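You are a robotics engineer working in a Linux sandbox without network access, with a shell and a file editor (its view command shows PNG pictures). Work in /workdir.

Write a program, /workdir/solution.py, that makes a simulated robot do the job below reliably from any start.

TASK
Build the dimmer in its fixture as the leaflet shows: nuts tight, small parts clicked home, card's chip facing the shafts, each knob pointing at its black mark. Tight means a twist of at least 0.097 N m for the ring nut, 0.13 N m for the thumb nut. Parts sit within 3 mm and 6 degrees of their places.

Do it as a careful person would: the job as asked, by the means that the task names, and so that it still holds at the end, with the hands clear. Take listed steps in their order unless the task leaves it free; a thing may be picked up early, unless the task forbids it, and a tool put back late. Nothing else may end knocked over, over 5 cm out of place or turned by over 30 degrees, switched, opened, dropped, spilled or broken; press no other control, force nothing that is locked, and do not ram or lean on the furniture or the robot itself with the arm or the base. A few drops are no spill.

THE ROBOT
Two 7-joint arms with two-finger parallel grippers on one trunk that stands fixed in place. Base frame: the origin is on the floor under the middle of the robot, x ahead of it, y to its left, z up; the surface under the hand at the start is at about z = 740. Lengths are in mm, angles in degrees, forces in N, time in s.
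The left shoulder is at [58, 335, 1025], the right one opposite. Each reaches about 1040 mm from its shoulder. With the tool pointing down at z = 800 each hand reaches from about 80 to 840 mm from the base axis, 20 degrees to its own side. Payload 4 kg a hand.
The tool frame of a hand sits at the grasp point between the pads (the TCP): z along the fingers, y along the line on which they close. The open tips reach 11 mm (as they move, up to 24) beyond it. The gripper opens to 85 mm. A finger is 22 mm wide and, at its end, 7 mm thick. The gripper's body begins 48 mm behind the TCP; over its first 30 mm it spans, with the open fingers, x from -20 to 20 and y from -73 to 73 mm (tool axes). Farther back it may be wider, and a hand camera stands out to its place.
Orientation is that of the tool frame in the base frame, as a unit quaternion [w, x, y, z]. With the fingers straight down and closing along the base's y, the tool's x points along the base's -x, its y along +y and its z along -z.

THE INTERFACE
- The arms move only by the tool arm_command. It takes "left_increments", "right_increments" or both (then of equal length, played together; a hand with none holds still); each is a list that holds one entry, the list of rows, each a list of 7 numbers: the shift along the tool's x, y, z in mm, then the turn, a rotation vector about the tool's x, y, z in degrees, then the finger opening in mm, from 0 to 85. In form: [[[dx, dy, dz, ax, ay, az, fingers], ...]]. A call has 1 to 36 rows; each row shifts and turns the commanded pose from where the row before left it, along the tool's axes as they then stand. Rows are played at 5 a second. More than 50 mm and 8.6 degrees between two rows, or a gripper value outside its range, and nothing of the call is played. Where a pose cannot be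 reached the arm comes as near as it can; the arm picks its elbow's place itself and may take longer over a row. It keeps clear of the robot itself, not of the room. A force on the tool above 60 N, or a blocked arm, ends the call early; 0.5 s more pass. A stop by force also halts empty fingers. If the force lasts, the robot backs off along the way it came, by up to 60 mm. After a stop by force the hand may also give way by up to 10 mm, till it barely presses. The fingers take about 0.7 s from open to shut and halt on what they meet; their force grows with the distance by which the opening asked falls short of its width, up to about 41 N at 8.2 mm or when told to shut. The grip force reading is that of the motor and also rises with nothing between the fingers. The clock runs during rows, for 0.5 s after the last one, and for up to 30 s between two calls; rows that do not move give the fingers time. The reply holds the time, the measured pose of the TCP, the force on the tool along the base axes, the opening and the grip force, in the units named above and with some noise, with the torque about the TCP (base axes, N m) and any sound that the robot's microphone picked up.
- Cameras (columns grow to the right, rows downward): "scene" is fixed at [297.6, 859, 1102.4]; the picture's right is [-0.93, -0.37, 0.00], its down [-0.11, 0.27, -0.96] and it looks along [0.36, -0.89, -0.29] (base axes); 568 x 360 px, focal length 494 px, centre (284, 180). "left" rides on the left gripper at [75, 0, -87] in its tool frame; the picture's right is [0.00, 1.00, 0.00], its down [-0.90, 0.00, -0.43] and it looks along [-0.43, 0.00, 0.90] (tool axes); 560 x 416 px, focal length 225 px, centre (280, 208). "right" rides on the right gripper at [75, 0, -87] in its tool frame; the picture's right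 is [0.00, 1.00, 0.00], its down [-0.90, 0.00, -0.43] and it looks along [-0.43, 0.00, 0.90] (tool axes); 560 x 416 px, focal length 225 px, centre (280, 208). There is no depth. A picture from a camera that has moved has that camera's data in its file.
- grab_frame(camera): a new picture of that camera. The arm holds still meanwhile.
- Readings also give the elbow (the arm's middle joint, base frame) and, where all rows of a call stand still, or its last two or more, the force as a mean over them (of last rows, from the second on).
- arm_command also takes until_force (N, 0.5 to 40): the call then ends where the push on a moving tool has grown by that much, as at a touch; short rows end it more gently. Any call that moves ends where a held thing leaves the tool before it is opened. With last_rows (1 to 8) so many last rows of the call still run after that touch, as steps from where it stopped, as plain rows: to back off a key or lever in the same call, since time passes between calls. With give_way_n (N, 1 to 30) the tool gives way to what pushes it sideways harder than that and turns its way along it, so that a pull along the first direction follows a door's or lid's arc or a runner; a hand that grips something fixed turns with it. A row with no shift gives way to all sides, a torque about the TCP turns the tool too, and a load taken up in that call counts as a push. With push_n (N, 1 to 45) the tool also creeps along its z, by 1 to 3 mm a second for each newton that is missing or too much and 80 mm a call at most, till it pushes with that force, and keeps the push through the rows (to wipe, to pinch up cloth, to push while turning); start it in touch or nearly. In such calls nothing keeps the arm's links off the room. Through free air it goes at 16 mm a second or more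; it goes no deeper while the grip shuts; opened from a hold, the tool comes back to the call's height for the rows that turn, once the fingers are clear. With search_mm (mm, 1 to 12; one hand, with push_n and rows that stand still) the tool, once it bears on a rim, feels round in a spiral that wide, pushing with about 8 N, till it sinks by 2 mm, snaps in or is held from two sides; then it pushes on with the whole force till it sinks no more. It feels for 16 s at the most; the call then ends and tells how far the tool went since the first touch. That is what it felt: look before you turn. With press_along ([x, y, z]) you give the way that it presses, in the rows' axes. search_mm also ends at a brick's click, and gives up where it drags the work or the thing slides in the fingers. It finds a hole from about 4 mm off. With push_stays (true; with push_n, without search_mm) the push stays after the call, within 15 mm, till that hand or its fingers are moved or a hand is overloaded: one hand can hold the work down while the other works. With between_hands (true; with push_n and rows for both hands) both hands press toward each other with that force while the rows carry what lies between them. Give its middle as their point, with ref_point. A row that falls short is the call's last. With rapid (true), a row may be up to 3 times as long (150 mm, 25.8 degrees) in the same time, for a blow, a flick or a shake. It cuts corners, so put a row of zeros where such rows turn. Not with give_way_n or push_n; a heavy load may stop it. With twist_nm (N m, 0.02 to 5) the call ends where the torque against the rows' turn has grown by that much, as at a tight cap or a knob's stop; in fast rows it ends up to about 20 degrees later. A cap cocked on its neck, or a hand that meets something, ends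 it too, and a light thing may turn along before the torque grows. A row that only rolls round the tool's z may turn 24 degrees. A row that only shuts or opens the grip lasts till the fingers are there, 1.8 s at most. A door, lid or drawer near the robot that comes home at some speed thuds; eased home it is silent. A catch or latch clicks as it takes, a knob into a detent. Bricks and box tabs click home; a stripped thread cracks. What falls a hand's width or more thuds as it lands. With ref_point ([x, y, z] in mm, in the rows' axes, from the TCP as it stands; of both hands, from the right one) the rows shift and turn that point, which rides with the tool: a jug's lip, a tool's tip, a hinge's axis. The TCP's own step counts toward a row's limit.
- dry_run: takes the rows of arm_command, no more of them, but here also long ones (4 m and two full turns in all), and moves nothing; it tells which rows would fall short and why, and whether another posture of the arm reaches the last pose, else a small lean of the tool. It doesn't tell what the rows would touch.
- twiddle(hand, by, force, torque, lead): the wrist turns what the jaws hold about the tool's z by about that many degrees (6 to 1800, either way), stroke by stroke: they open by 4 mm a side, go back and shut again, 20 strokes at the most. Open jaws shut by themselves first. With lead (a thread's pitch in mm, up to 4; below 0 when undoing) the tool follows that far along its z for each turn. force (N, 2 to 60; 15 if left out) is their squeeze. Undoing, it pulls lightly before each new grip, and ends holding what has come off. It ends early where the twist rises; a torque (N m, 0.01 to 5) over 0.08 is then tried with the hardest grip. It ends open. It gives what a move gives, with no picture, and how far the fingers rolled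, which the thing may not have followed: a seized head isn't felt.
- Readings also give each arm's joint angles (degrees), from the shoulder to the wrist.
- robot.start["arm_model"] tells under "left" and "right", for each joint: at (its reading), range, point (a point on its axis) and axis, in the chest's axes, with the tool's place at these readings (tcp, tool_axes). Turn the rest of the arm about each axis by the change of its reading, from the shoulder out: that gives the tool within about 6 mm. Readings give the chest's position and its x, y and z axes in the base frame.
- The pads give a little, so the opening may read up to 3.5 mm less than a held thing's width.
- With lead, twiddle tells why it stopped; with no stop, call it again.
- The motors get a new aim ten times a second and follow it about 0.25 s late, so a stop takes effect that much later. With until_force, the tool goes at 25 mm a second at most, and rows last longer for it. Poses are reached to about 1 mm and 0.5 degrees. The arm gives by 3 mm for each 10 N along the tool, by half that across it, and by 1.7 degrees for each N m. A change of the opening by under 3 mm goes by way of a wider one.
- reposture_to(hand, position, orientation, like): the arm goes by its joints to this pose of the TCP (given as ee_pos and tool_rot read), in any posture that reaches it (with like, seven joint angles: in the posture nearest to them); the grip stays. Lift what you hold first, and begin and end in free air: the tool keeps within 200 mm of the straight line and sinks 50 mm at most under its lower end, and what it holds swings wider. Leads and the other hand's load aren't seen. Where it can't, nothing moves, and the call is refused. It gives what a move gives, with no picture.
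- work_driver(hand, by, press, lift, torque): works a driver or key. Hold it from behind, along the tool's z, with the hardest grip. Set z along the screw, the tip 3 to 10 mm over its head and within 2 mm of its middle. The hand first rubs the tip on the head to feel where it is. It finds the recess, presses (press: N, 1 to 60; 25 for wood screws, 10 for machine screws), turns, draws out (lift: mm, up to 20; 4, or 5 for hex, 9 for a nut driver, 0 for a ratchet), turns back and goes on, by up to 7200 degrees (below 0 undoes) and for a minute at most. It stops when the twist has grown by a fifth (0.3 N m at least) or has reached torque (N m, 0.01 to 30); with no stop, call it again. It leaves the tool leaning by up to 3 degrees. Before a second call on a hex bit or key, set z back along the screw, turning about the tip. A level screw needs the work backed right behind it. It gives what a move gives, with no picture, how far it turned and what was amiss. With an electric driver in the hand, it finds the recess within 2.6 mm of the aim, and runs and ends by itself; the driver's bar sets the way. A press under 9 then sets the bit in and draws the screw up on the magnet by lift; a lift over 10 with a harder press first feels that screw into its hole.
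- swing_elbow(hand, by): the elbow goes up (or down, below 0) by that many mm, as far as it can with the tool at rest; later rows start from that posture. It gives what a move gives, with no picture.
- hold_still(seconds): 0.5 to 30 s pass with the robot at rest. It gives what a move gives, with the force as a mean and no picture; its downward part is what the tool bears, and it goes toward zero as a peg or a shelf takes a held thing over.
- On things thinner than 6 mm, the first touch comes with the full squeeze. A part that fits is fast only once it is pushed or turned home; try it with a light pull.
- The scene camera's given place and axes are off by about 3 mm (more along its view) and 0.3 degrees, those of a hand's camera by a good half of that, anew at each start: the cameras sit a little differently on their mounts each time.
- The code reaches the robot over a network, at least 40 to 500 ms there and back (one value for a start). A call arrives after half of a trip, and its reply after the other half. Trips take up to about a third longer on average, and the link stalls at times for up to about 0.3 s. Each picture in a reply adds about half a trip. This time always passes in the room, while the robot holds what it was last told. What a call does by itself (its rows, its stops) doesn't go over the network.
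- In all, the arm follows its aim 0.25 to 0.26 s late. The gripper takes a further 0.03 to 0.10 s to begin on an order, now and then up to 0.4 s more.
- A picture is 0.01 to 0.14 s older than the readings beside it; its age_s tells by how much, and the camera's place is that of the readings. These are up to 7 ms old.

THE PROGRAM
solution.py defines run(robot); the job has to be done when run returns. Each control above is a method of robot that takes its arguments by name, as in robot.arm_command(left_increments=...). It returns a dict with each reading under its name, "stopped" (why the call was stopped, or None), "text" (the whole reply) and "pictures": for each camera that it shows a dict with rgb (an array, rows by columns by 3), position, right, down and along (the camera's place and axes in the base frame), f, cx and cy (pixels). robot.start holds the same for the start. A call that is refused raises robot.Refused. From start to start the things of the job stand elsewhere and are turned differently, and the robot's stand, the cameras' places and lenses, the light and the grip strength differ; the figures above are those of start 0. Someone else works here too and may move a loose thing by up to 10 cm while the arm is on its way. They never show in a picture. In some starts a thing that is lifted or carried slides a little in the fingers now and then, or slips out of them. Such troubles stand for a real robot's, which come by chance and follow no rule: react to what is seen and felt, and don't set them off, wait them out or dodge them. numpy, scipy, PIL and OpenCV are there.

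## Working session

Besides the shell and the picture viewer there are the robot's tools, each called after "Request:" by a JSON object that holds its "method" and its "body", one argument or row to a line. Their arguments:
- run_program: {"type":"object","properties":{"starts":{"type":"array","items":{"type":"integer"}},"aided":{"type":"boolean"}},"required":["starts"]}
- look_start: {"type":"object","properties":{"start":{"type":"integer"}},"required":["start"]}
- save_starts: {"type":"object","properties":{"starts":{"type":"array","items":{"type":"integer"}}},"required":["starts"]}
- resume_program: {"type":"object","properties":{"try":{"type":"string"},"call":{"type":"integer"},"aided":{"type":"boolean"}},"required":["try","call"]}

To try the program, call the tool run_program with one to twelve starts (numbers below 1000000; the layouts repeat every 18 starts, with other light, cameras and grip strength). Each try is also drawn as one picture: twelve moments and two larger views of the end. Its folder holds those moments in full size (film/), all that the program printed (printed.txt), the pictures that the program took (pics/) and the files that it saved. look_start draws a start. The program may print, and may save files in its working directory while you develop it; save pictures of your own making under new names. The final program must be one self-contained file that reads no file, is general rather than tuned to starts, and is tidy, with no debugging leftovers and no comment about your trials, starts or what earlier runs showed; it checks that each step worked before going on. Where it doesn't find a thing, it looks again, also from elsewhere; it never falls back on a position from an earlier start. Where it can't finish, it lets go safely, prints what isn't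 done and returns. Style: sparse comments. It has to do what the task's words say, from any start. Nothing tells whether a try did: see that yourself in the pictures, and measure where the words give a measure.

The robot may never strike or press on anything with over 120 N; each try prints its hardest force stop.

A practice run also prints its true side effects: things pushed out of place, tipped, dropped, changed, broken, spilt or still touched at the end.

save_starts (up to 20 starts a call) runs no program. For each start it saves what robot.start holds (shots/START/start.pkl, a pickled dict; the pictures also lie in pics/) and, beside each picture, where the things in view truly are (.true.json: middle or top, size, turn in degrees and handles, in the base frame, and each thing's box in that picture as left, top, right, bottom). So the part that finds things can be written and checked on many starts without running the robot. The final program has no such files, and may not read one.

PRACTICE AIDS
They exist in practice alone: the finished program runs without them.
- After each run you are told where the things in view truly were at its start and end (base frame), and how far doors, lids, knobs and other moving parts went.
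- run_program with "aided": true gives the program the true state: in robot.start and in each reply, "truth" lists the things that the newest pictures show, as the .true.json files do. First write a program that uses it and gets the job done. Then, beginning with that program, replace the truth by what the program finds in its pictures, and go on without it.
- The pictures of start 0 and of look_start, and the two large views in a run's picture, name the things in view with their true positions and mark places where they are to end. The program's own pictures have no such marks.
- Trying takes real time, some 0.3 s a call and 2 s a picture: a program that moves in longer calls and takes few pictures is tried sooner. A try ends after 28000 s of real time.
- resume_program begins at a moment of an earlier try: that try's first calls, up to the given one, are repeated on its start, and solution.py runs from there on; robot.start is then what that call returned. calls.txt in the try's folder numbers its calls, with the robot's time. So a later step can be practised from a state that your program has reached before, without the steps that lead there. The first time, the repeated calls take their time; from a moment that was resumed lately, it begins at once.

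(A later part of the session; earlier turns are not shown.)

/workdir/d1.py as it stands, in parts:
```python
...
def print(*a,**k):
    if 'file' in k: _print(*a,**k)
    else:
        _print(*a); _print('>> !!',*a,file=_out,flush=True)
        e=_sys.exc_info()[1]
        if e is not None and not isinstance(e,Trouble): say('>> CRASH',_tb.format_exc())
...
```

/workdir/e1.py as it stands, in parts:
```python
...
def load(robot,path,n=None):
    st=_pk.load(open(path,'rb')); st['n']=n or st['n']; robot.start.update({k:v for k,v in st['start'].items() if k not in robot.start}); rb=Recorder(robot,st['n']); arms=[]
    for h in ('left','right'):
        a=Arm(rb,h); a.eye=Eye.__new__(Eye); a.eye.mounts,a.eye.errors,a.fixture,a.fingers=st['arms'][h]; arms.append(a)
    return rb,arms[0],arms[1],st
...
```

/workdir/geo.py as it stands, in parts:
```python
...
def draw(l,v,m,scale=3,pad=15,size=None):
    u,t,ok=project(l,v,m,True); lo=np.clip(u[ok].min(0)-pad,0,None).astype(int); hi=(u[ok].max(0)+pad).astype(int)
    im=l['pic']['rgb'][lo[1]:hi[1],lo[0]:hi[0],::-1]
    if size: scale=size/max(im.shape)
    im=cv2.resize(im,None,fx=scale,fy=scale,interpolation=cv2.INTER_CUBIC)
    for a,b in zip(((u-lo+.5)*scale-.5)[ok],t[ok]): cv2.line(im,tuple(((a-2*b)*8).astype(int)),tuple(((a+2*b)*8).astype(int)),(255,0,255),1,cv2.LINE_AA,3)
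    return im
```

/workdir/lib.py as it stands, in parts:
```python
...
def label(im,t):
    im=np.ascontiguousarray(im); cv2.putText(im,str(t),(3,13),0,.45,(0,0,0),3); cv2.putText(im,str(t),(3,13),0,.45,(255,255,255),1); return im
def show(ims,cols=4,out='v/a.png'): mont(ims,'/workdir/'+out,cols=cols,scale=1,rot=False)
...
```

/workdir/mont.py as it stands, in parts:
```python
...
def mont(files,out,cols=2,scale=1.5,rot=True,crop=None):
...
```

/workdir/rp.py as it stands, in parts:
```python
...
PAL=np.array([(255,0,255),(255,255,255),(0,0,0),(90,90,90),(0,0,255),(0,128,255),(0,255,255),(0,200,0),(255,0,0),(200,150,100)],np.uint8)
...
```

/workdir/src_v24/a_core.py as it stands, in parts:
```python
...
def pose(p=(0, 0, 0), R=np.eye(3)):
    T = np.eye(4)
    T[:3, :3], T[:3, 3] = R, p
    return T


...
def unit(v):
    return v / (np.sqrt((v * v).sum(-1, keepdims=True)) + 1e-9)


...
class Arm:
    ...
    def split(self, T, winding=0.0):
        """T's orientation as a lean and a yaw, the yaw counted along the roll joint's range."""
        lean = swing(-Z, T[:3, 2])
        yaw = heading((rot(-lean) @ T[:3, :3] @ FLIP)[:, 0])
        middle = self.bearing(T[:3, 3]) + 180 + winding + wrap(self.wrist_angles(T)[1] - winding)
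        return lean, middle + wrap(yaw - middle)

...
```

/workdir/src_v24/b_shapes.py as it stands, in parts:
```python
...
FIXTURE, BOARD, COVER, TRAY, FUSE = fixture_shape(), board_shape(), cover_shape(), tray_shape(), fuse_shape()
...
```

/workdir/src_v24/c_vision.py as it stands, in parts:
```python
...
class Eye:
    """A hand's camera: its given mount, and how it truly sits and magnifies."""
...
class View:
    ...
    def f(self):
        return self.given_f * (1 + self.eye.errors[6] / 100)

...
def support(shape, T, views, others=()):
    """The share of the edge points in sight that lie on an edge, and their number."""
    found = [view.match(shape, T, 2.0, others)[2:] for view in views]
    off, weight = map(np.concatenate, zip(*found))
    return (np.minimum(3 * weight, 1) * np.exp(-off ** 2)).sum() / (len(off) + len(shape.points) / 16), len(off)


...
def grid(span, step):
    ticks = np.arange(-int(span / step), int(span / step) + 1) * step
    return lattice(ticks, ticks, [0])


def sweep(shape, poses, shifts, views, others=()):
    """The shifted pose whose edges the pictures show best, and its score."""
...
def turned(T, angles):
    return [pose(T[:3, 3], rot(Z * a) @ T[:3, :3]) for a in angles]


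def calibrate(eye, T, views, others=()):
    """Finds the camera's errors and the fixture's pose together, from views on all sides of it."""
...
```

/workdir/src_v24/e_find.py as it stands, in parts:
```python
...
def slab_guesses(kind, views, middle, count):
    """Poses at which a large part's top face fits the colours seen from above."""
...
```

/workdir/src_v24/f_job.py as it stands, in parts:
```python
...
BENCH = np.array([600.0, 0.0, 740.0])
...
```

Request:
{"method": "run_program", "body": {
  "starts": [108,109,110,111,112,113,114,115,116,117,118,119]
}}

```text
start 108: the program ran to its end; ended at 2048 s after 462 calls; force stops 0; side effects: none; picture: runs/026_start108/film.png
truly, at the start (base frame, mm): dimmer board middle [781.0, 231.0, 764.0], turned 49.0 degrees; dimmer cover middle [766.0, -4.0, 755.0], turned 91.0 degrees; blue relay middle [829.0, -111.0, 749.0], turned 87.0 degrees; red driver card middle [664.0, -235.0, 753.0], turned -90.0 degrees; ceramic fuse middle [664.0, -325.0, 755.0], turned -90.0 degrees; ring nut middle [669.0, 379.0, 744.0], turned -116.0 degrees; red knob middle [565.0, 186.0, 749.0], turned -22.0 degrees; red lamp lens middle [605.0, -415.0, 749.0], turned -179.0 degrees; ring nut middle [525.0, 273.0, 744.0], turned -61.0 degrees; yellow knob middle [848.0, 357.0, 749.0], turned 140.0 degrees; yellow lamp lens middle [535.0, 22.0, 749.0], turned -60.0 degrees; ring nut middle [510.0, 131.0, 744.0], turned -62.0 degrees; green knob middle [666.0, 192.0, 749.0], turned 24.0 degrees; green lamp lens middle [631.0, 128.0, 755.0], turned 157.0 degrees; ring nut middle [509.0, 62.0, 744.0], turned -36.0 degrees; blue knob middle [610.0, 200.0, 749.0], turned 20.0 degrees
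truly, at the end (base frame, mm): dimmer cover middle [641.0, -11.0, 769.0], turned -90.0 degrees; red knob middle [631.0, 49.0, 804.0], turned -89.0 degrees; red lamp lens middle [658.0, 49.0, 787.0], turned -179.0 degrees; ring nut middle [630.0, -31.0, 789.0], turned -75.0 degrees; yellow knob middle [631.0, 9.0, 804.0], turned -90.0 degrees; yellow lamp lens middle [659.0, 9.0, 787.0], turned -58.0 degrees; ring nut middle [631.0, 9.0, 789.0], turned -73.0 degrees; green knob middle [630.0, -31.0, 804.0], turned -92.0 degrees; green lamp lens middle [659.0, -31.0, 787.0], turned 112.0 degrees; ring nut middle [631.0, 49.0, 789.0], turned -55.0 degrees; blue knob middle [630.0, -71.0, 804.0], turned -90.0 degrees; blue lamp lens middle [659.0, -71.0, 787.0], turned 175.0 degrees; thumb nut middle [640.0, -110.0, 790.0], turned 135.0 degrees; thumb nut middle [640.0, 90.0, 790.0], turned -146.0 degrees; lead box middle [565.0, -525.0, 760.0], turned -2.0 degrees; blue lid middle [655.0, 535.0, 757.0], turned -90.0 degrees

start 109: the program ran to its end; ended at 2025 s after 446 calls; force stops 0; side effects: none; picture: runs/026_start109/film.png
truly, at the start (base frame, mm): dimmer board middle [786.0, 139.0, 764.0], turned 6.0 degrees; dimmer cover middle [784.0, -100.0, 755.0], turned 54.0 degrees; blue relay middle [801.0, -315.0, 749.0], turned -5.0 degrees; red driver card middle [664.0, -235.0, 753.0], turned -90.0 degrees; ceramic fuse middle [664.0, -325.0, 755.0], turned -90.0 degrees; ring nut middle [634.0, 344.0, 744.0], turned 133.0 degrees; red knob middle [747.0, 209.0, 749.0], turned -99.0 degrees; red lamp lens middle [531.0, -22.0, 749.0], turned 157.0 degrees; ring nut middle [486.0, 202.0, 744.0], turned -97.0 degrees; yellow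 knob middle [604.0, 302.0, 749.0], turned -22.0 degrees; yellow lamp lens middle [519.0, 40.0, 749.0], turned -8.0 degrees; ring nut middle [627.0, 239.0, 744.0], turned -142.0 degrees; green knob middle [676.0, 218.0, 749.0], turned 32.0 degrees; green lamp lens middle [488.0, 59.0, 749.0], turned 145.0 degrees; ring nut middle [597.0, 193.0, 744.0], turned -171.0 degrees; blue knob middle [671.0, 290.0, 749.0], turned -105.0 degrees
truly, at the end (base frame, mm): dimmer cover middle [641.0, -9.0, 769.0], turned -90.0 degrees; red knob middle [630.0, 50.0, 804.0], turned -90.0 degrees; red lamp lens middle [659.0, 51.0, 787.0], turned 157.0 degrees; yellow knob middle [630.0, 10.0, 804.0], turned -89.0 degrees; yellow lamp lens middle [659.0, 11.0, 787.0], turned -8.0 degrees; ring nut middle [630.0, 10.0, 789.0], turned -157.0 degrees; green knob middle [630.0, -30.0, 804.0], turned -91.0 degrees; green lamp lens middle [659.0, -29.0, 787.0], turned 145.0 degrees; ring nut middle [630.0, 50.0, 789.0], turned 174.0 degrees; blue knob middle [630.0, -70.0, 804.0], turned -90.0 degrees; blue lamp lens middle [659.0, -69.0, 787.0], turned 86.0 degrees; thumb nut middle [640.0, 90.0, 790.0], turned 98.0 degrees; thumb nut middle [640.0, -110.0, 790.0], turned -56.0 degrees; lead box middle [565.0, -525.0, 760.0], turned -2.0 degrees; blue lid middle [655.0, 535.0, 757.0], turned -90.0 degrees; potentiometer box middle [555.0, -620.0, 765.0], turned 3.0 degrees

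start 110: the program ran to its end; ended at 2184 s after 507 calls; force stops 0; side effects: none; picture: runs/026_start110/film.png
truly, at the start (base frame, mm): dimmer board middle [721.0, 240.0, 764.0], turned -69.0 degrees; dimmer cover middle [770.0, -68.0, 755.0], turned -72.0 degrees; blue relay middle [469.0, 78.0, 749.0], turned 60.0 degrees; red driver card middle [664.0, -285.0, 753.0], turned -90.0 degrees; ceramic fuse middle [664.0, -375.0, 755.0], turned -90.0 degrees; ring nut middle [556.0, 279.0, 744.0], turned -37.0 degrees; red knob middle [521.0, 168.0, 749.0], turned 63.0 degrees; red lamp lens middle [879.0, -299.0, 749.0], turned 102.0 degrees; ring nut middle [584.0, 119.0, 744.0], turned -164.0 degrees; yellow knob middle [614.0, 311.0, 749.0], turned 148.0 degrees; yellow lamp lens middle [775.0, -315.0, 749.0], turned -156.0 degrees; ring nut middle [550.0, 113.0, 744.0], turned -87.0 degrees; green knob middle [726.0, 87.0, 749.0], turned 167.0 degrees; green lamp lens middle [520.0, -142.0, 749.0], turned -105.0 degrees; ring nut middle [507.0, 103.0, 744.0], turned -82.0 degrees; blue knob middle [575.0, 199.0, 749.0], turned -164.0 degrees
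truly, at the end (base frame, mm): dimmer board middle [639.0, -61.0, 785.0], turned -90.0 degrees; dimmer cover middle [639.0, -61.0, 769.0], turned -90.0 degrees; ring nut middle [629.0, -121.0, 789.0], turned -48.0 degrees; red lamp lens middle [657.0, -1.0, 787.0], turned 100.0 degrees; yellow knob middle [629.0, -41.0, 804.0], turned -91.0 degrees; yellow lamp lens middle [657.0, -41.0, 787.0], turned -155.0 degrees; ring nut middle [629.0, -41.0, 789.0], turned -97.0 degrees; green knob middle [629.0, -81.0, 804.0], turned -90.0 degrees; green lamp lens middle [657.0, -81.0, 787.0], turned -105.0 degrees; blue knob middle [629.0, -121.0, 804.0], turned -90.0 degrees; blue lamp lens middle [657.0, -121.0, 787.0], turned -2.0 degrees; thumb nut middle [640.0, -161.0, 790.0], turned 108.0 degrees; lead box middle [565.0, -575.0, 760.0], turned -2.0 degrees; blue lid middle [655.0, 485.0, 757.0], turned -90.0 degrees; potentiometer box middle [555.0, -670.0, 765.0], turned 3.0 degrees; nut box middle [715.0, -580.0, 756.0], turned 4.0 degrees

start 111: the program ran to its end; ended at 2121 s after 511 calls; force stops 0; side effects: none; picture: runs/026_start111/film.png
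truly, at the start (base frame, mm): dimmer board middle [879.0, 247.0, 764.0], turned -35.0 degrees; dimmer cover middle [898.0, -93.0, 755.0], turned -73.0 degrees; blue relay middle [647.0, -53.0, 749.0], turned 161.0 degrees; red driver card middle [764.0, -235.0, 753.0], turned -90.0 degrees; ceramic fuse middle [764.0, -325.0, 755.0], turned -90.0 degrees; ring nut middle [726.0, 282.0, 744.0], turned 6.0 degrees; red knob middle [671.0, 180.0, 749.0], turned 99.0 degrees; red lamp lens middle [598.0, -399.0, 749.0], turned 0.0 degrees; ring nut middle [710.0, 344.0, 744.0], turned -112.0 degrees; yellow knob middle [784.0, 346.0, 749.0], turned -24.0 degrees; yellow lamp lens middle [578.0, -343.0, 749.0], turned -117.0 degrees; ring nut middle [682.0, 231.0, 744.0], turned -88.0 degrees; green knob middle [666.0, 4.0, 749.0], turned 134.0 degrees; green lamp lens middle [634.0, 76.0, 749.0], turned 168.0 degrees; ring nut middle [584.0, 109.0, 744.0], turned -89.0 degrees; blue knob middle [643.0, 268.0, 749.0], turned -96.0 degrees
truly, at the end (base frame, mm): dimmer cover middle [741.0, -10.0, 769.0], turned -90.0 degrees; red knob middle [730.0, 49.0, 804.0], turned -91.0 degrees; ring nut middle [731.0, -71.0, 789.0], turned -129.0 degrees; yellow lamp lens middle [759.0, 10.0, 787.0], turned -117.0 degrees; green knob middle [730.0, -31.0, 804.0], turned -90.0 degrees; green lamp lens middle [759.0, -30.0, 787.0], turned 164.0 degrees; blue knob middle [731.0, -71.0, 804.0], turned -91.0 degrees; blue lamp lens middle [759.0, -70.0, 787.0], turned 100.0 degrees; thumb nut middle [740.0, -110.0, 790.0], turned 85.0 degrees; thumb nut middle [740.0, 90.0, 790.0], turned 24.0 degrees; lead box middle [665.0, -525.0, 760.0], turned -2.0 degrees; potentiometer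 box middle [655.0, -620.0, 765.0], turned 3.0 degrees; nut box middle [815.0, -530.0, 756.0], turned 4.0 degrees; knob box middle [810.0, -620.0, 762.0], turned -5.0 degrees; brown carton left bottom flap middle [660.0, -785.0, 748.0], turned to 0.0 degrees (shut 90.0, open 0.0); brown carton front bottom flap middle [656.0, -815.0, 742.0], turned to 0.0 degrees (shut 90.0, open 0.0)
truly, parts that move: brown carton left bottom flap turns from 90 (shut) to 0 (open) degrees: 0 at the start, 0 to 0 on the way, 0 at the end; brown carton front bottom flap turns from 90 (shut) to 0 (open) degrees: 0 at the start, 0 to 0 on the way, 0 at the end

start 112: the program ran to its end; ended at 2190 s after 495 calls; force stops 0; side effects: none; picture: runs/026_start112/film.png
truly, at the start (base frame, mm): dimmer board middle [850.0, 329.0, 764.0], turned -124.0 degrees; dimmer cover middle [803.0, -161.0, 755.0], turned -80.0 degrees; blue relay middle [583.0, -134.0, 749.0], turned 86.0 degrees; red driver card middle [714.0, -235.0, 753.0], turned -90.0 degrees; ceramic fuse middle [714.0, -325.0, 755.0], turned -90.0 degrees; ring nut middle [562.0, 273.0, 744.0], turned 34.0 degrees; red knob middle [812.0, 159.0, 749.0], turned -128.0 degrees; red lamp lens middle [621.0, -190.0, 749.0], turned -50.0 degrees; ring nut middle [557.0, 222.0, 744.0], turned 101.0 degrees; yellow knob middle [690.0, 338.0, 749.0], turned -156.0 degrees; yellow lamp lens middle [605.0, 24.0, 749.0], turned 74.0 degrees; ring nut middle [529.0, 114.0, 744.0], turned 22.0 degrees; green knob middle [736.0, 185.0, 749.0], turned 19.0 degrees; green lamp lens middle [582.0, -50.0, 749.0], turned -16.0 degrees; ring nut middle [689.0, 222.0, 744.0], turned -75.0 degrees; blue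 knob middle [714.0, 265.0, 749.0], turned -108.0 degrees
truly, at the end (base frame, mm): dimmer board middle [690.0, -10.0, 785.0], turned -90.0 degrees; dimmer cover middle [690.0, -10.0, 769.0], turned -90.0 degrees; ring nut middle [680.0, -70.0, 789.0], turned 17.0 degrees; red knob middle [680.0, 50.0, 804.0], turned -91.0 degrees; red lamp lens middle [708.0, 50.0, 787.0], turned -51.0 degrees; ring nut middle [680.0, -30.0, 789.0], turned 84.0 degrees; yellow knob middle [680.0, 10.0, 804.0], turned -91.0 degrees; yellow lamp lens middle [708.0, 10.0, 787.0], turned 74.0 degrees; ring nut middle [680.0, 50.0, 789.0], turned 1.0 degrees; green knob middle [680.0, -30.0, 804.0], turned -90.0 degrees; green lamp lens middle [708.0, -30.0, 787.0], turned -18.0 degrees; ring nut middle [680.0, 10.0, 789.0], turned -92.0 degrees; blue knob middle [680.0, -70.0, 804.0], turned -90.0 degrees; blue lamp lens middle [708.0, -70.0, 787.0], turned -17.0 degrees; thumb nut middle [690.0, 89.0, 790.0], turned -123.0 degrees; thumb nut middle [690.0, -111.0, 790.0], turned 132.0 degrees

start 113: the program ran to its end; ended at 2413 s after 560 calls; force stops 0; side effects: none; picture: runs/026_start113/film.png
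truly, at the start (base frame, mm): dimmer board middle [832.0, 239.0, 764.0], turned 86.0 degrees; dimmer cover middle [825.0, 18.0, 755.0], turned -122.0 degrees; blue relay middle [560.0, -76.0, 749.0], turned 85.0 degrees; red driver card middle [714.0, -235.0, 753.0], turned -90.0 degrees; ceramic fuse middle [715.0, -325.0, 755.0], turned -90.0 degrees; ring nut middle [569.0, 338.0, 744.0], turned -82.0 degrees; red knob middle [724.0, 232.0, 749.0], turned -160.0 degrees; red lamp lens middle [611.0, -47.0, 749.0], turned 84.0 degrees; ring nut middle [635.0, 336.0, 744.0], turned 156.0 degrees; yellow knob middle [687.0, 335.0, 749.0], turned -168.0 degrees; yellow lamp lens middle [874.0, -147.0, 749.0], turned -44.0 degrees; ring nut middle [521.0, 109.0, 744.0], turned -157.0 degrees; green knob middle [587.0, 94.0, 749.0], turned 135.0 degrees; green lamp lens middle [626.0, 74.0, 749.0], turned -8.0 degrees; ring nut middle [588.0, 42.0, 744.0], turned 46.0 degrees; blue knob middle [627.0, 182.0, 749.0], turned -86.0 degrees
truly, at the end (base frame, mm): dimmer board middle [690.0, -10.0, 785.0], turned -90.0 degrees; dimmer cover middle [690.0, -10.0, 769.0], turned -90.0 degrees; ring nut middle [680.0, -70.0, 789.0], turned -96.0 degrees; red knob middle [681.0, 50.0, 804.0], turned -90.0 degrees; red lamp lens middle [708.0, 50.0, 787.0], turned 84.0 degrees; ring nut middle [680.0, -30.0, 789.0], turned 143.0 degrees; yellow knob middle [680.0, 10.0, 804.0], turned -91.0 degrees; yellow lamp lens middle [708.0, 10.0, 787.0], turned -44.0 degrees; ring nut middle [680.0, 10.0, 789.0], turned -169.0 degrees; green knob middle [680.0, -30.0, 804.0], turned -90.0 degrees; green lamp lens middle [708.0, -30.0, 787.0], turned -11.0 degrees; ring nut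 middle [681.0, 50.0, 789.0], turned 32.0 degrees; blue knob middle [680.0, -70.0, 804.0], turned -89.0 degrees; blue lamp lens middle [708.0, -70.0, 787.0], turned -94.0 degrees; thumb nut middle [690.0, -110.0, 790.0], turned -78.0 degrees; thumb nut middle [690.0, 90.0, 790.0], turned -122.0 degrees
cover: the cover slipped in the fingers or out of them
red knob: the red knob points another way than it did

start 114: the program ran to its end; ended at 2079 s after 513 calls; force stops 0; side effects: none; picture: runs/026_start114/film.png
truly, at the start (base frame, mm): dimmer board middle [839.0, 82.0, 764.0], turned -57.0 degrees; dimmer cover middle [816.0, -150.0, 755.0], turned 83.0 degrees; blue relay middle [612.0, -238.0, 749.0], turned 59.0 degrees; red driver card middle [714.0, -285.0, 753.0], turned -90.0 degrees; ceramic fuse middle [715.0, -375.0, 755.0], turned -90.0 degrees; ring nut middle [537.0, 151.0, 744.0], turned -79.0 degrees; red knob middle [616.0, 182.0, 749.0], turned -56.0 degrees; red lamp lens middle [575.0, -80.0, 749.0], turned 165.0 degrees; ring nut middle [725.0, 250.0, 744.0], turned -123.0 degrees; yellow knob middle [761.0, 303.0, 749.0], turned 142.0 degrees; yellow lamp lens middle [832.0, -304.0, 749.0], turned 162.0 degrees; ring nut middle [732.0, 211.0, 744.0], turned -115.0 degrees; green knob middle [691.0, 143.0, 749.0], turned -154.0 degrees; green lamp lens middle [571.0, -285.0, 749.0], turned 45.0 degrees; ring nut middle [586.0, 14.0, 744.0], turned 160.0 degrees; blue knob middle [739.0, 133.0, 749.0], turned 1.0 degrees
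truly, at the end (base frame, mm): dimmer board middle [690.0, -60.0, 785.0], turned -90.0 degrees; dimmer cover middle [690.0, -59.0, 769.0], turned -90.0 degrees; ring nut middle [680.0, -40.0, 789.0], turned -88.0 degrees; red knob middle [680.0, 0.0, 804.0], turned -90.0 degrees; red lamp lens middle [707.0, 1.0, 787.0], turned 165.0 degrees; ring nut middle [680.0, -120.0, 789.0], turned -135.0 degrees; yellow knob middle [680.0, -40.0, 804.0], turned -90.0 degrees; yellow lamp lens middle [707.0, -39.0, 787.0], turned 162.0 degrees; green knob middle [680.0, -80.0, 804.0], turned -90.0 degrees; green lamp lens middle [708.0, -79.0, 787.0], turned 45.0 degrees; blue knob middle [680.0, -120.0, 804.0], turned -90.0 degrees; blue lamp lens middle [708.0, -119.0, 787.0], turned -144.0 degrees; thumb nut middle [690.0, -160.0, 790.0], turned -7.0 degrees; thumb nut middle [690.0, 40.0, 790.0], turned -68.0 degrees; lead box middle [615.0, -575.0, 760.0], turned -2.0 degrees; blue lid middle [705.0, 485.0, 757.0], turned -90.0 degrees

start 115: the program ran to its end; ended at 1964 s after 472 calls; force stops 0; side effects: none; picture: runs/026_start115/film.png
truly, at the start (base frame, mm): dimmer board middle [811.0, 154.0, 764.0], turned -46.0 degrees; dimmer cover middle [772.0, -162.0, 755.0], turned -89.0 degrees; blue relay middle [553.0, -69.0, 749.0], turned 37.0 degrees; red driver card middle [664.0, -185.0, 753.0], turned -90.0 degrees; ceramic fuse middle [664.0, -275.0, 755.0], turned -90.0 degrees; ring nut middle [608.0, 364.0, 744.0], turned 42.0 degrees; red knob middle [676.0, 282.0, 749.0], turned -54.0 degrees; red lamp lens middle [530.0, -252.0, 749.0], turned -13.0 degrees; ring nut middle [474.0, 223.0, 744.0], turned -116.0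 degrees; yellow knob middle [751.0, 361.0, 749.0], turned 32.0 degrees; ring nut middle [592.0, 300.0, 744.0], turned -56.0 degrees; green knob middle [675.0, 219.0, 749.0], turned -70.0 degrees; green lamp lens middle [492.0, -186.0, 749.0], turned -179.0 degrees; ring nut middle [575.0, 228.0, 744.0], turned 119.0 degrees; blue knob middle [779.0, 290.0, 749.0], turned -128.0 degrees; blue lamp lens middle [556.0, -202.0, 749.0], turned -134.0 degrees
truly, at the end (base frame, mm): dimmer cover middle [640.0, 40.0, 769.0], turned -90.0 degrees; red knob middle [631.0, 100.0, 804.0], turned -91.0 degrees; red lamp lens middle [658.0, 100.0, 787.0], turned -13.0 degrees; ring nut middle [630.0, 60.0, 789.0], turned -130.0 degrees; yellow knob middle [630.0, 60.0, 804.0], turned -91.0 degrees; yellow lamp lens middle [658.0, 60.0, 787.0], turned 107.0 degrees; green knob middle [630.0, 20.0, 804.0], turned -90.0 degrees; green lamp lens middle [658.0, 20.0, 787.0], turned -180.0 degrees; ring nut middle [631.0, 100.0, 789.0], turned 103.0 degrees; blue knob middle [630.0, -20.0, 804.0], turned -90.0 degrees; blue lamp lens middle [659.0, -20.0, 787.0], turned -133.0 degrees; thumb nut middle [640.0, -61.0, 790.0], turned -79.0 degrees; thumb nut middle [640.0, 139.0, 790.0], turned -142.0 degrees; lead box middle [565.0, -475.0, 760.0], turned -2.0 degrees; blue lid middle [655.0, 585.0, 757.0], turned -90.0 degrees; potentiometer box middle [555.0, -570.0, 765.0], turned 3.0 degrees

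start 116: the program ran to its end; ended at 2091 s after 458 calls; force stops 0; side effects: none; picture: runs/026_start116/film.png
truly, at the start (base frame, mm): dimmer board middle [822.0, 297.0, 764.0], turned -100.0 degrees; dimmer cover middle [797.0, 49.0, 755.0], turned -86.0 degrees; blue relay middle [488.0, 36.0, 749.0], turned 67.0 degrees; red driver card middle [664.0, -185.0, 753.0], turned -90.0 degrees; ceramic fuse middle [664.0, -275.0, 755.0], turned -90.0 degrees; ring nut middle [505.0, 317.0, 744.0], turned -129.0 degrees; red knob middle [723.0, 274.0, 749.0], turned 113.0 degrees; red lamp lens middle [545.0, -107.0, 749.0], turned -14.0 degrees; ring nut middle [653.0, 254.0, 744.0], turned -101.0 degrees; yellow knob middle [677.0, 384.0, 749.0], turned -26.0 degrees; yellow lamp lens middle [563.0, 2.0, 749.0], turned 30.0 degrees; ring nut middle [580.0, 255.0, 744.0], turned -78.0 degrees; green knob middle [724.0, 155.0, 749.0], turned -167.0 degrees; green lamp lens middle [498.0, -61.0, 749.0], turned 91.0 degrees; ring nut middle [492.0, 124.0, 744.0], turned -142.0 degrees; blue knob middle [743.0, 363.0, 749.0], turned -131.0 degrees
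truly, at the end (base frame, mm): dimmer cover middle [640.0, 40.0, 769.0], turned -90.0 degrees; red knob middle [630.0, 100.0, 804.0], turned -91.0 degrees; red lamp lens middle [658.0, 100.0, 787.0], turned -17.0 degrees; ring nut middle [630.0, 60.0, 789.0], turned -115.0 degrees; yellow knob middle [630.0, 60.0, 804.0], turned -90.0 degrees; yellow lamp lens middle [658.0, 60.0, 787.0], turned 33.0 degrees; green knob middle [630.0, 20.0, 804.0], turned -92.0 degrees; green lamp lens middle [658.0, 20.0, 787.0], turned 91.0 degrees; ring nut middle [630.0, 100.0, 789.0], turned -158.0 degrees; blue knob middle [630.0, -20.0, 804.0], turned -90.0 degrees; blue lamp lens middle [658.0, -20.0, 787.0], turned -66.0 degrees; thumb nut middle [640.0, 140.0, 790.0], turned 156.0 degrees; thumb nut middle [640.0, -60.0, 790.0], turned 167.0 degrees; lead box middle [565.0, -475.0, 760.0], turned -2.0 degrees; blue lid middle [655.0, 585.0, 757.0], turned -90.0 degrees; potentiometer box middle [555.0, -570.0, 765.0], turned 3.0 degrees

start 117: the program ran to its end; ended at 2159 s after 461 calls; force stops 0; side effects: none; picture: runs/026_start117/film.png
truly, at the start (base frame, mm): dimmer board middle [784.0, 286.0, 764.0], turned 37.0 degrees; dimmer cover middle [756.0, 56.0, 755.0], turned -72.0 degrees; blue relay middle [427.0, -27.0, 749.0], turned 80.0 degrees; red driver card middle [614.0, -235.0, 753.0], turned -90.0 degrees; ceramic fuse middle [614.0, -325.0, 755.0], turned -90.0 degrees; ring nut middle [482.0, 321.0, 744.0], turned 43.0 degrees; red knob middle [622.0, 185.0, 749.0], turned 19.0 degrees; red lamp lens middle [575.0, -322.0, 753.0], turned 65.0 degrees; ring nut middle [538.0, 208.0, 744.0], turned -118.0 degrees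; yellow knob middle [664.0, 329.0, 749.0], turned -83.0 degrees; yellow lamp lens middle [673.0, -159.0, 749.0], turned 107.0 degrees; ring nut middle [556.0, 302.0, 744.0], turned -167.0 degrees; green knob middle [560.0, 162.0, 749.0], turned -154.0 degrees; green lamp lens middle [460.0, 6.0, 749.0], turned -56.0 degrees; ring nut middle [512.0, 145.0, 744.0], turned -34.0 degrees; blue knob middle [498.0, 252.0, 749.0], turned -107.0 degrees
truly, at the end (base frame, mm): dimmer cover middle [590.0, -10.0, 769.0], turned -90.0 degrees; red knob middle [580.0, 49.0, 804.0], turned -90.0 degrees; red lamp lens middle [608.0, 50.0, 787.0], turned 95.0 degrees; ring nut middle [580.0, 9.0, 789.0], turned -128.0 degrees; yellow knob middle [580.0, 9.0, 804.0], turned -90.0 degrees; yellow lamp lens middle [608.0, 10.0, 787.0], turned 108.0 degrees; green knob middle [580.0, -31.0, 804.0], turned -90.0 degrees; green lamp lens middle [608.0, -30.0, 787.0], turned -56.0 degrees; ring nut middle [580.0, 49.0, 789.0], turned -47.0 degrees; blue knob middle [580.0, -71.0, 804.0], turned -90.0 degrees; blue lamp lens middle [608.0, -70.0, 787.0], turned 67.0 degrees; thumb nut middle [590.0, -111.0, 790.0], turned -9.0 degrees; thumb nut middle [590.0, 89.0, 790.0], turned 131.0 degrees; lead box middle [515.0, -525.0, 760.0], turned -2.0 degrees; blue lid middle [605.0, 535.0, 757.0], turned -90.0 degrees; potentiometer box middle [505.0, -620.0, 765.0], turned 3.0 degrees

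start 118: the program ran to its end; ended at 1143 s after 339 calls; force stops 0; side effects: none; picture: runs/026_start118/film.png
truly, at the start (base frame, mm): dimmer board middle [773.0, 160.0, 764.0], turned 53.0 degrees; dimmer cover middle [778.0, -176.0, 755.0], turned 87.0 degrees; blue relay middle [534.0, -299.0, 749.0], turned -127.0 degrees; red driver card middle [664.0, -285.0, 753.0], turned -90.0 degrees; ceramic fuse middle [665.0, -375.0, 755.0], turned -90.0 degrees; ring nut middle [479.0, 229.0, 744.0], turned 109.0 degrees; red knob middle [601.0, 122.0, 749.0], turned -62.0 degrees; red lamp lens middle [512.0, -366.0, 749.0], turned 10.0 degrees; ring nut middle [532.0, 121.0, 744.0], turned -86.0 degrees; yellow knob middle [569.0, 192.0, 749.0], turned -134.0 degrees; yellow lamp lens middle [494.0, -115.0, 749.0], turned -93.0 degrees; ring nut middle [474.0, 80.0, 744.0], turned -35.0 degrees; green knob middle [675.0, 156.0, 749.0], turned 10.0 degrees; green lamp lens middle [511.0, -10.0, 749.0], turned 96.0 degrees; ring nut middle [553.0, 6.0, 744.0], turned -43.0 degrees; blue knob middle [669.0, 245.0, 749.0], turned -74.0 degrees
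truly, at the end (base frame, mm): dimmer board middle [773.0, 160.0, 764.0], turned 53.0 degrees; dimmer cover middle [778.0, -176.0, 755.0], turned 87.0 degrees; blue relay middle [534.0, -299.0, 749.0], turned -127.0 degrees; red driver card middle [664.0, -285.0, 753.0], turned -90.0 degrees; red knob middle [601.0, 122.0, 749.0], turned -62.0 degrees; red lamp lens middle [512.0, -366.0, 749.0], turned 10.0 degrees; blue knob middle [669.0, 245.0, 749.0], turned -74.0 degrees; lead box middle [565.0, -575.0, 760.0], turned -2.0 degrees; blue lid middle [655.0, 485.0, 757.0], turned -90.0 degrees; potentiometer box middle [555.0, -670.0, 765.0], turned 3.0 degrees; nut box middle [715.0, -580.0, 756.0], turned 4.0 degrees; knob box middle [710.0, -670.0, 762.0], turned -5.0 degrees; brown carton left bottom flap middle [560.0, -835.0, 748.0], turned to 0.0 degrees (shut 90.0, open 0.0); brown carton left wall middle [640.0, -835.0, 748.0], turned to 2.0 degrees (shut 90.0, open 0.0); brown carton front bottom flap middle [556.0, -865.0, 742.0], turned to 0.0 degrees (shut 90.0, open 0.0); dimmer chassis middle [640.0, -60.0, 770.0], turned -90.0 degrees
truly, parts that move: brown carton left bottom flap turns from 90 (shut) to 0 (open) degrees: 0 at the start, 0 to 0 on the way, 0 at the end; brown carton left wall turns from 90 (shut) to 0 (open) degrees: 2 at the start, 2 to 2 on the way, 2 at the end; brown carton front bottom flap turns from 90 (shut) to 0 (open) degrees: 0 at the start, 0 to 0 on the way, 0 at the end
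board: no board was found
board: no board was found
board: no board was found
board: no board was found
board: no board was found
board: no board was found
board: no board was found
board: no board was found
gave up on the board; not done: board, relay, card, fuse, cover, left thumb nut, right thumb nut, ring nut of the red channel, ring nut of the yellow channel, ring nut of the green channel, ring nut of the blue channel, red lens, yellow lens, green lens, blue lens, red knob, yellow knob, green knob, blue knob

start 119: the program ran to its end; ended at 2158 s after 520 calls; force stops 0; side effects: none; picture: runs/026_start119/film.png
truly, at the start (base frame, mm): dimmer board middle [829.0, 248.0, 764.0], turned -81.0 degrees; dimmer cover middle [836.0, 18.0, 755.0], turned -99.0 degrees; blue relay middle [843.0, -165.0, 749.0], turned -30.0 degrees; red driver card middle [714.0, -185.0, 753.0], turned -90.0 degrees; ceramic fuse middle [715.0, -275.0, 755.0], turned -90.0 degrees; ring nut middle [632.0, 396.0, 744.0], turned 105.0 degrees; red knob middle [657.0, 236.0, 749.0], turned -36.0 degrees; red lamp lens middle [896.0, -202.0, 749.0], turned 64.0 degrees; ring nut middle [543.0, 272.0, 744.0], turned 62.0 degrees; yellow knob middle [742.0, 293.0, 749.0], turned -49.0 degrees; yellow lamp lens middle [543.0, -78.0, 749.0], turned -89.0 degrees; ring nut middle [573.0, 201.0, 744.0], turned 20.0 degrees; green knob middle [753.0, 242.0, 749.0], turned 51.0 degrees; green lamp lens middle [570.0, 169.0, 749.0], turned 86.0 degrees; ring nut middle [560.0, 135.0, 744.0], turned -121.0 degrees; blue knob middle [625.0, 283.0, 749.0], turned 105.0 degrees
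truly, at the end (base frame, mm): dimmer board middle [690.0, 40.0, 785.0], turned -90.0 degrees; dimmer cover middle [689.0, 40.0, 769.0], turned -90.0 degrees; ring nut middle [680.0, -20.0, 789.0], turned 93.0 degrees; red knob middle [680.0, 100.0, 804.0], turned -91.0 degrees; red lamp lens middle [707.0, 100.0, 787.0], turned 61.0 degrees; ring nut middle [680.0, 20.0, 789.0], turned 54.0 degrees; yellow knob middle [680.0, 60.0, 804.0], turned -91.0 degrees; yellow lamp lens middle [707.0, 60.0, 787.0], turned -88.0 degrees; ring nut middle [680.0, 60.0, 789.0], turned 8.0 degrees; green knob middle [680.0, 20.0, 804.0], turned -91.0 degrees; green lamp lens middle [708.0, 20.0, 787.0], turned 90.0 degrees; ring nut middle [680.0, 100.0, 789.0], turned -134.0 degrees; blue knob middle [680.0, -20.0, 804.0], turned -90.0 degrees; blue lamp lens middle [708.0, -20.0, 787.0], turned 118.0 degrees; thumb nut middle [690.0, 140.0, 790.0], turned 136.0 degrees; thumb nut middle [690.0, -60.0, 790.0], turned 69.0 degrees
```

```bash
cd /workdir; ls runs/026_start118/pics | head -30; cat runs/026_start118/pics/$(ls runs/026_start118/pics | grep json | sed -n 12p); head -30 runs/026_start118/calls.txt; cat mont.py
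```

```text
000_left.json
000_left.png
000_right.json
000_right.png
000_scene.json
000_scene.png
005_left.json
005_left.png
007_left.json
007_left.png
010_left.json
010_left.png
012_left.json
012_left.png
015_left.json
015_left.png
016_right.json
016_right.png
020_left.json
020_left.png
023_left.json
023_left.png
025_left.json
025_left.png
028_left.json
028_left.png
033_right.json
033_right.png
035_right.json
035_right.png
{"position": [629.4, -95.6, 938.8], "right": [-1.0, 0.0041, -0.0024], "down": [0.0026, 0.9017, 0.4324], "along": [0.0039, 0.4324, -0.9017], "f": 224.9, "cx": 280.0, "cy": 208.0, "age_s": 0.018}1 7.0 s arm_command
2 12.2 s arm_command
3 12.5 s grab_frame
4 15.3 s arm_command
5 15.5 s grab_frame
6 20.0 s arm_command
7 20.3 s grab_frame
8 24.6 s arm_command
9 24.9 s grab_frame
10 32.1 s arm_command
11 32.4 s grab_frame
12 32.8 s grab_frame
13 39.9 s arm_command
14 44.1 s arm_command
15 44.4 s grab_frame
16 47.2 s arm_command
17 47.4 s grab_frame
18 51.7 s arm_command
19 52.0 s grab_frame
20 56.3 s arm_command
21 56.6 s grab_frame
22 61.9 s arm_command
23 68.9 s arm_command
24 69.2 s grab_frame
25 72.0 s arm_command
26 72.3 s grab_frame
27 76.6 s arm_command
28 76.9 s grab_frame
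29 81.2 s arm_command
30 81.7 s grab_frame
import sys,cv2,numpy as np
def mont(files,out,cols=2,scale=1.5,rot=True,crop=None):
    ims=[]
    for f in files:
        im=cv2.imread(f) if isinstance(f,str) else f
        if crop: im=im[crop[1]:crop[3],crop[0]:crop[2]]
        if rot: im=im[::-1,::-1]
        im=cv2.resize(im,None,fx=scale,fy=scale,interpolation=cv2.INTER_CUBIC)
        if isinstance(f,str): cv2.putText(im,f.split('/')[-1][:-4],(3,14),0,0.5,(0,0,255),1)
        ims.append(im)
    H=max(i.shape[0] for i in ims);W=max(i.shape[1] for i in ims)
    ims=[cv2.copyMakeBorder(i,0,H-i.shape[0],0,W-i.shape[1],0) for i in ims]
    while len(ims)%cols: ims.append(ims[0]*0)
    cv2.imwrite(out,np.vstack([np.hstack(ims[i:i+cols]) for i in range(0,len(ims),cols)]))
```

```bash
cd /workdir && ls runs/026_start118/pics | grep png | head -50 | tr '\n' ' '; for s in 108 109 110 111 112 113 114 115 116 117 119; do echo; ls runs/026_start$s/pics | grep png | sed -n 4,16p | sed 's/.png//' | tr '\n' ' '; done; cat > up.py <<'E'
"""views from an unaided run's pics folder"""
from rp import *
import json
def pic(f):
    p=json.load(open(f[:-4]+'.json')); p['rgb']=cv2.imread(f)[...,::-1].copy(); return p
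MOUNT=pose((75,0,-87),np.stack([Y,unit(np.array([-.9017,0,-.4324])),unit(np.array([-.4324,0,.9017]))],1))
def uview(f,w=85,errors=None):
    e=Eye.__new__(Eye); e.mounts=[MOUNT]; e.errors=np.zeros(7) if errors is None else errors
    v=View(e,pic(f),None if 'scene' in f else w); v.file=f; return v
def files(run): return sorted(glob.glob(f'/workdir/runs/{run}/pics/*.png'),key=lambda f:(int(f.split('/')[-1].split('_')[0]),f))
E
cat > t82.py <<'E'
from up import *
F=files('026_start118'); ims=[]
for k in (0,1,3,8,20,21):
    v=uview(F[k]); ims+= [label(v.rgb[...,::-1],F[k][-14:]),PAL[v.labels]]
mont(ims,'v/a.png',4,0.7,False)
E
python t82.py
```

```text
000_left.png 000_right.png 000_scene.png 005_left.png 007_left.png 010_left.png 012_left.png 015_left.png 016_right.png 020_left.png 023_left.png 025_left.png 028_left.png 033_right.png 035_right.png 038_right.png 040_right.png 044_left.png 045_right.png 048_left.png 049_right.png 053_left.png 057_left.png 058_right.png 061_left.png 062_right.png 065_left.png 066_right.png 069_left.png 070_right.png 073_left.png 074_right.png 076_left.png 077_right.png 082_right.png 084_right.png 087_right.png 089_left.png 090_right.png 093_left.png 094_right.png 098_left.png 100_left.png 103_left.png 105_left.png 108_left.png 109_right.png 111_left.png 112_right.png 115_left.png 
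004_left 007_left 009_left 012_left 017_right 019_right 022_right 024_right 027_left 028_right 031_left 032_right 036_left 
004_left 007_left 010_left 012_left 017_right 019_right 022_right 024_right 027_left 028_right 031_left 032_right 036_left 
004_left 007_left 009_left 012_left 017_right 019_right 022_right 024_right 027_left 028_right 031_left 032_right 036_left 
005_left 007_left 010_left 012_left 017_right 019_right 022_right 024_right 027_left 028_right 031_left 032_right 036_left 
005_left 007_left 010_left 012_left 017_right 019_right 022_right 024_right 027_left 028_right 031_left 032_right 036_left 
004_left 007_left 010_left 012_left 018_right 020_right 023_right 025_right 029_left 030_right 033_left 034_right 038_left 
004_left 007_left 009_left 012_left 017_right 019_right 022_right 024_right 027_left 028_right 031_left 032_right 036_left 
004_left 007_left 009_left 012_left 017_right 019_right 022_right 024_right 027_left 028_right 031_left 032_right 036_left 
004_left 007_left 009_left 012_left 017_right 019_right 022_right 024_right 027_left 028_right 031_left 032_right 036_left 
004_left 007_left 010_left 012_left 018_right 020_right 023_right 025_right 029_left 030_right 033_left 034_right 038_left 
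004_left 007_left 009_left 012_left 017_right 019_right 022_right 024_right 027_left 028_right 031_left 032_right 036_left 
```

View /workdir/v/a.png

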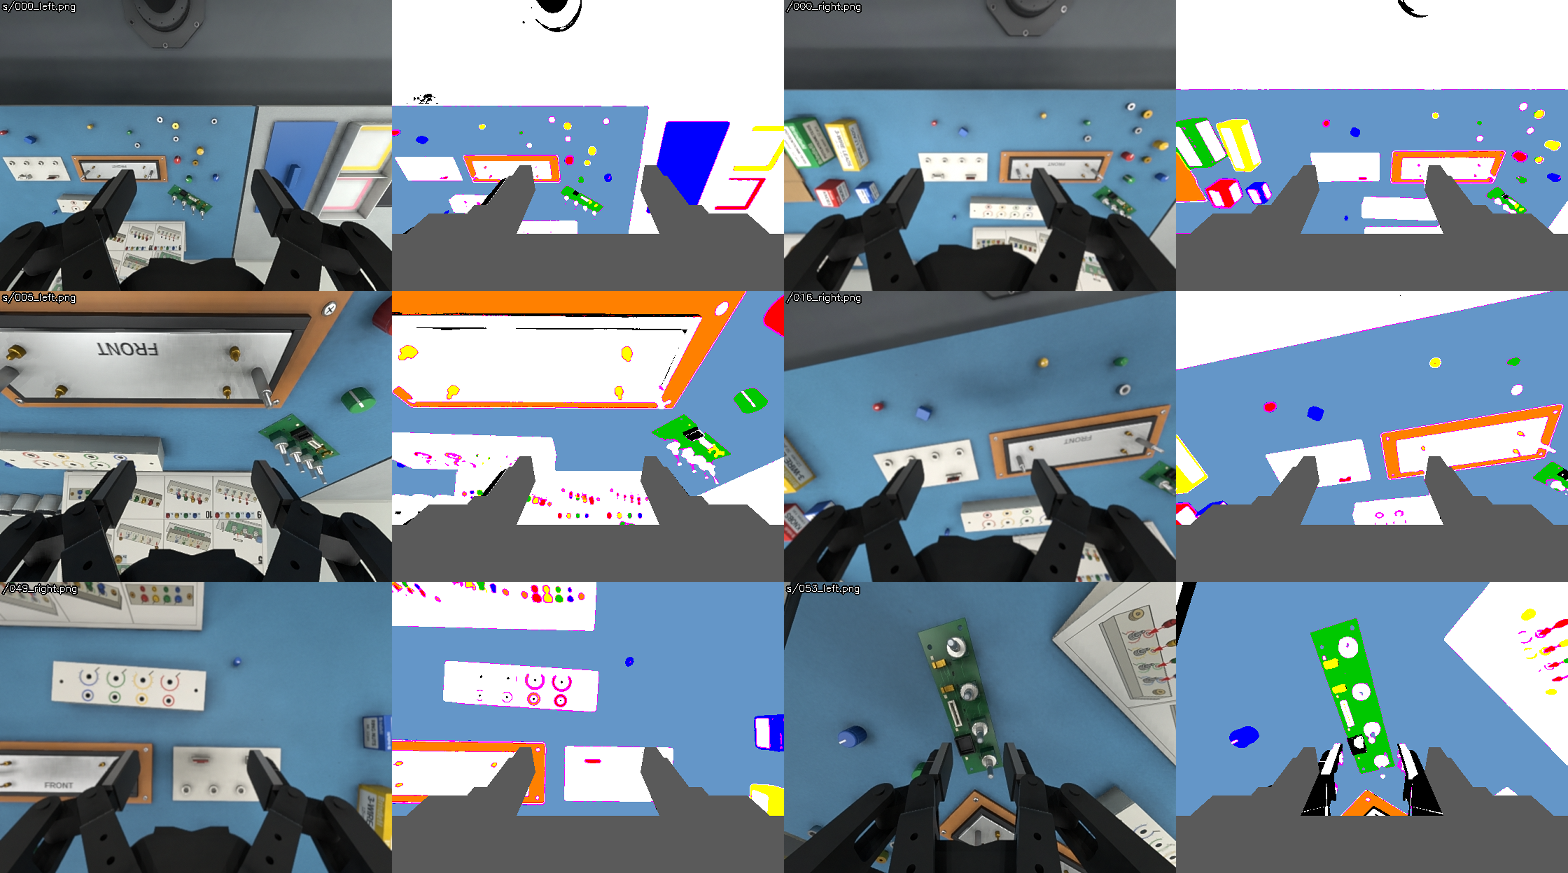

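```bash
cd /workdir && cat > t83.py <<'E'
from up import *
F=files('026_start118'); ims=[]
def cal(start,cf):
    V0=[uview(f) for f in start]
    T,s=next(slab_guesses(fixture_kind,V0,BENCH,1)); print('guess',six(T),s)
    V=[uview(f) for f in cf]; e=V[0].eye
    for v in V: v.eye=e
    T1,s=sweep(FIXTURE,turned(T,range(-4,5,2)),grid(10,1.5),V); print('sweep',six(T1),s)
    T2=calibrate(e,T1,V); print('cal',six(T2),e.errors,support(FIXTURE,T2,V))
    ims.extend(draw(v,[(FIXTURE,T2)],380) for v in V)
cal(F[:3],F[3:7]); cal(F[:3]+F[7:9],F[9:13]); cal(F[:3]+F[7:9],F[13:17])
show(ims,4)
for s in (108,109,110,111,112,113,114,115,116,117,119):
    F=files(f'026_start{s}'); print(s); cal(F[:3],F[3:7]); cal(F[:3],F[7:11])
E
python t83.py
```

```text
guess [636. -60. 740.   0.   0.   0.] 0.6207247
sweep [642.  -58.5 740.    0.    0.    0. ] 0.3750026213694034
cal [639.42 -60.04 748.51  -0.09  -0.04   0.78] [ 1.79  2.65 -9.05 -0.27  0.22 -0.73  3.46] (np.float64(0.0), 0)
guess [640. -64. 740.   0.   0.   0.] 0.67556524
sweep [641.5 -59.5 740.    0.    0.    0. ] 0.35413559790113225
cal [639.45 -59.18 747.39  -0.03  -0.     0.23] [ 4.34  2.49 -6.72 -0.21 -0.66 -0.38  1.72] (np.float64(0.5949980233171315), 1137)
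guess [640. -64. 740.   0.   0.   0.] 0.67556524
sweep [640.  -59.5 740.    0.    0.    0. ] 0.5070616146814597
cal [640.45 -59.32 739.77   0.    -0.01   0.02] [ 1.96  0.31 -2.65 -0.11  0.04  0.05  0.08] (np.float64(0.8444729509718192), 1142)
108
guess [640. -12. 740.   0.   0.   0.] 0.71605074
sweep [640.  -10.5 740.    0.    0.    0. ] 0.4258732574207203
cal [640.24 -10.54 739.99  -0.02   0.05   0.03] [ 1.14 -1.69  2.91  0.08  0.    0.09  0.86] (np.float64(0.8751639442685185), 1113)
guess [640. -12. 740.   0.   0.   0.] 0.71605074
sweep [638.5 -10.5 740.    0.    0.    0. ] 0.573845889232886
cal [639.05 -11.14 740.08  -0.01   0.05   0.02] [ 0.58 -0.5  -1.23 -0.15 -0.05 -0.24  0.6 ] (np.float64(0.8852932074041152), 1121)
109
guess [636.  -8. 740.   0.   0.   0.] 0.72892517
sweep [639.   -9.5 740.    0.    0.    0. ] 0.577156862745098
cal [639.38 -10.32 739.97   0.08   0.05  -0.19] [-1.18 -0.85 -0.08 -0.06  0.01  0.26  0.4 ] (np.float64(0.8811794621812941), 1139)
guess [636.  -8. 740.   0.   0.   0.] 0.72892517
sweep [639.   -9.5 740.    0.    0.    0. ] 0.6043367524945922
cal [638.87  -9.83 740.33   0.06   0.04  -0.09] [-0.52  0.31 -0.78 -0.16 -0.05  0.07  0.24] (np.float64(0.8808748160146119), 1145)
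110
guess [640. -56. 740.   0.   0.   0.] 0.5930314
sweep [640.  -60.5 740.    0.    0.    0. ] 0.6306512605042017
cal [639.68 -60.57 740.12   0.01   0.03  -0.01] [ 0.23 -0.59 -0.61 -0.22 -0.16 -0.02  0.49] (np.float64(0.8613071106580695), 1111)
guess [640. -56. 740.   0.   0.   0.] 0.5930314
sweep [638.5 -60.5 740.    0.    0.    0. ] 0.6082049691581377
cal [639.03 -60.61 739.36  -0.03   0.02   0.07] [ 0.61 -0.41 -1.39 -0.02 -0.13 -0.21  0.57] (np.float64(0.8516741604703414), 1132)
111
guess [740.  -8. 740.   0.   0.   0.] 0.62440825
sweep [740. -11. 740.   0.   0.   0.] 0.4528295303886679
cal [740.16 -10.56 740.17   0.08   0.01   0.06] [ 0.75 -0.16  2.62 -0.07  0.21  0.07  0.32] (np.float64(0.8654294922520338), 1112)
guess [740.  -8. 740.   0.   0.   0.] 0.62440825
sweep [738.5 -11.  740.    0.    0.    0. ] 0.5499877669427842
cal [739.55  -9.6  739.65   0.08  -0.    -0.13] [ 0.58 -0.03  2.19  0.11  0.09  0.18  0.36] (np.float64(0.8730246763479581), 1118)
112
guess [688. -12. 740.   0.   0.   0.] 0.6606401
sweep [691.  -10.5 740.    0.    0.    0. ] 0.5670693277310924
cal [690.41 -10.13 740.23   0.01   0.01  -0.14] [ 1.07 -1.12  1.05 -0.14 -0.03 -0.01  0.31] (np.float64(0.8765066305128424), 1121)
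guess [688. -12. 740.   0.   0.   0.] 0.6606401
sweep [689.5 -12.  740.    0.    0.    0. ] 0.5308212964901263
cal [689.87 -11.07 740.34   0.03   0.02  -0.18] [0.67 1.01 0.24 0.06 0.2  0.33 0.05] (np.float64(0.8852308880246583), 1139)
113
guess [692.  -8. 740.   0.   0.   0.] 0.5877672
sweep [690.5  -9.5 740.    0.    0.    0. ] 0.557439446366782
cal [689.35  -9.58 740.11   0.02   0.03  -0.19] [ 0.63 -0.67 -3.71 -0.32  0.05  0.06  1.11] (np.float64(0.8827034314226612), 1115)
guess [692.  -8. 740.   0.   0.   0.] 0.5877672
sweep [690.5  -8.  740.    0.    0.    0. ] 0.43344207092497106
cal [690.7   -9.59 739.53  -0.01   0.02  -0.03] [-1.31  1.6  -4.19 -0.14  0.31  0.11  0.47] (np.float64(0.8748877707833932), 1119)
114
guess [692. -60. 740.   0.   0.   0.] 0.74032575
sweep [689. -60. 740.   0.   0.   0.] 0.5183274021352313
cal [689.32 -59.87 739.94   0.04   0.05   0.12] [-0.64  0.66  0.06 -0.16  0.03 -0.02  0.5 ] (np.float64(0.8899208096680502), 1113)
guess [692. -60. 740.   0.   0.   0.] 0.74032575
sweep [690.5 -58.5 740.    0.    0.    0. ] 0.5710937363348552
cal [689.77 -59.1  739.85   0.05   0.04   0.01] [-0.4  -0.87 -2.07 -0.14 -0.2   0.02  0.3 ] (np.float64(0.8717097590548237), 1116)
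115
guess [636.  40. 740.   0.   0.   0.] 0.76677537
sweep [639.  40. 740.   0.   0.   0.] 0.5264968019293279
cal [639.98  39.56 740.48   0.04   0.    -0.02] [ 0.22  1.65  0.07  0.03 -0.07  0.06  0.  ] (np.float64(0.8645204929635528), 1143)
guess [636.  40. 740.   0.   0.   0.] 0.76677537
sweep [637.5  40.  740.    0.    0.    0. ] 0.4842451665981078
cal [639.33  40.09 740.16   0.02   0.01   0.  ] [ 0.15  1.27  1.11 -0.13 -0.03  0.11 -0.09] (np.float64(0.8824616759326364), 1147)
116
guess [644.  40. 740.   0.   0.   0.] 0.7657005
sweep [641.  40. 740.   0.   0.   0.] 0.5119273757674345
cal [640.23  39.51 740.49   0.04   0.03   0.04] [-1.5  -0.42 -3.86 -0.11  0.03 -0.04  0.76] (np.float64(0.8823205307278013), 1116)
guess [644.  40. 740.   0.   0.   0.] 0.7657005
sweep [639.5  38.5 740.    0.    0.    0. ] 0.4999912698828418
cal [639.34  39.35 739.55  -0.03  -0.     0.15] [-0.73 -2.11  2.16 -0.16 -0.01 -0.02  0.45] (np.float64(0.8865224579777761), 1110)
117
guess [588.  -8. 740.   0.   0.   0.] 0.7071981
sweep [589.5 -11.  740.    0.    0.    0. ] 0.5390498140485045
cal [590.32 -10.94 739.9   -0.05   0.03  -0.15] [ 0.69  0.97  0.35  0.02 -0.03  0.1  -0.01] (np.float64(0.8892541995587242), 1139)
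guess [588.  -8. 740.   0.   0.   0.] 0.7071981
sweep [589.5 -11.  740.    0.    0.    0. ] 0.54582771380157
cal [589.31 -11.   739.76  -0.04   0.02  -0.14] [ 0.55 -0.11 -2.15 -0.14 -0.15  0.24 -0.05] (np.float64(0.8800202472226111), 1145)
119
guess [688.  44. 740.   0.   0.   0.] 0.63136476
sweep [689.5  41.  740.    0.    0.    0. ] 0.6190486176645346
cal [690.14  40.58 739.89  -0.    -0.01   0.18] [-0.25  0.02  0.58 -0.14  0.04 -0.11 -0.37] (np.float64(0.8841432741507079), 1137)
guess [688.  44. 740.   0.   0.   0.] 0.63136476
sweep [691.  41. 740.   0.   0.   0.] 0.5013660772069756
cal [690.76  40.04 739.41   0.    -0.01   0.16] [-1.7   0.31  0.66 -0.11  0.08 -0.06  0.06] (np.float64(0.8740974246321396), 1140)
```

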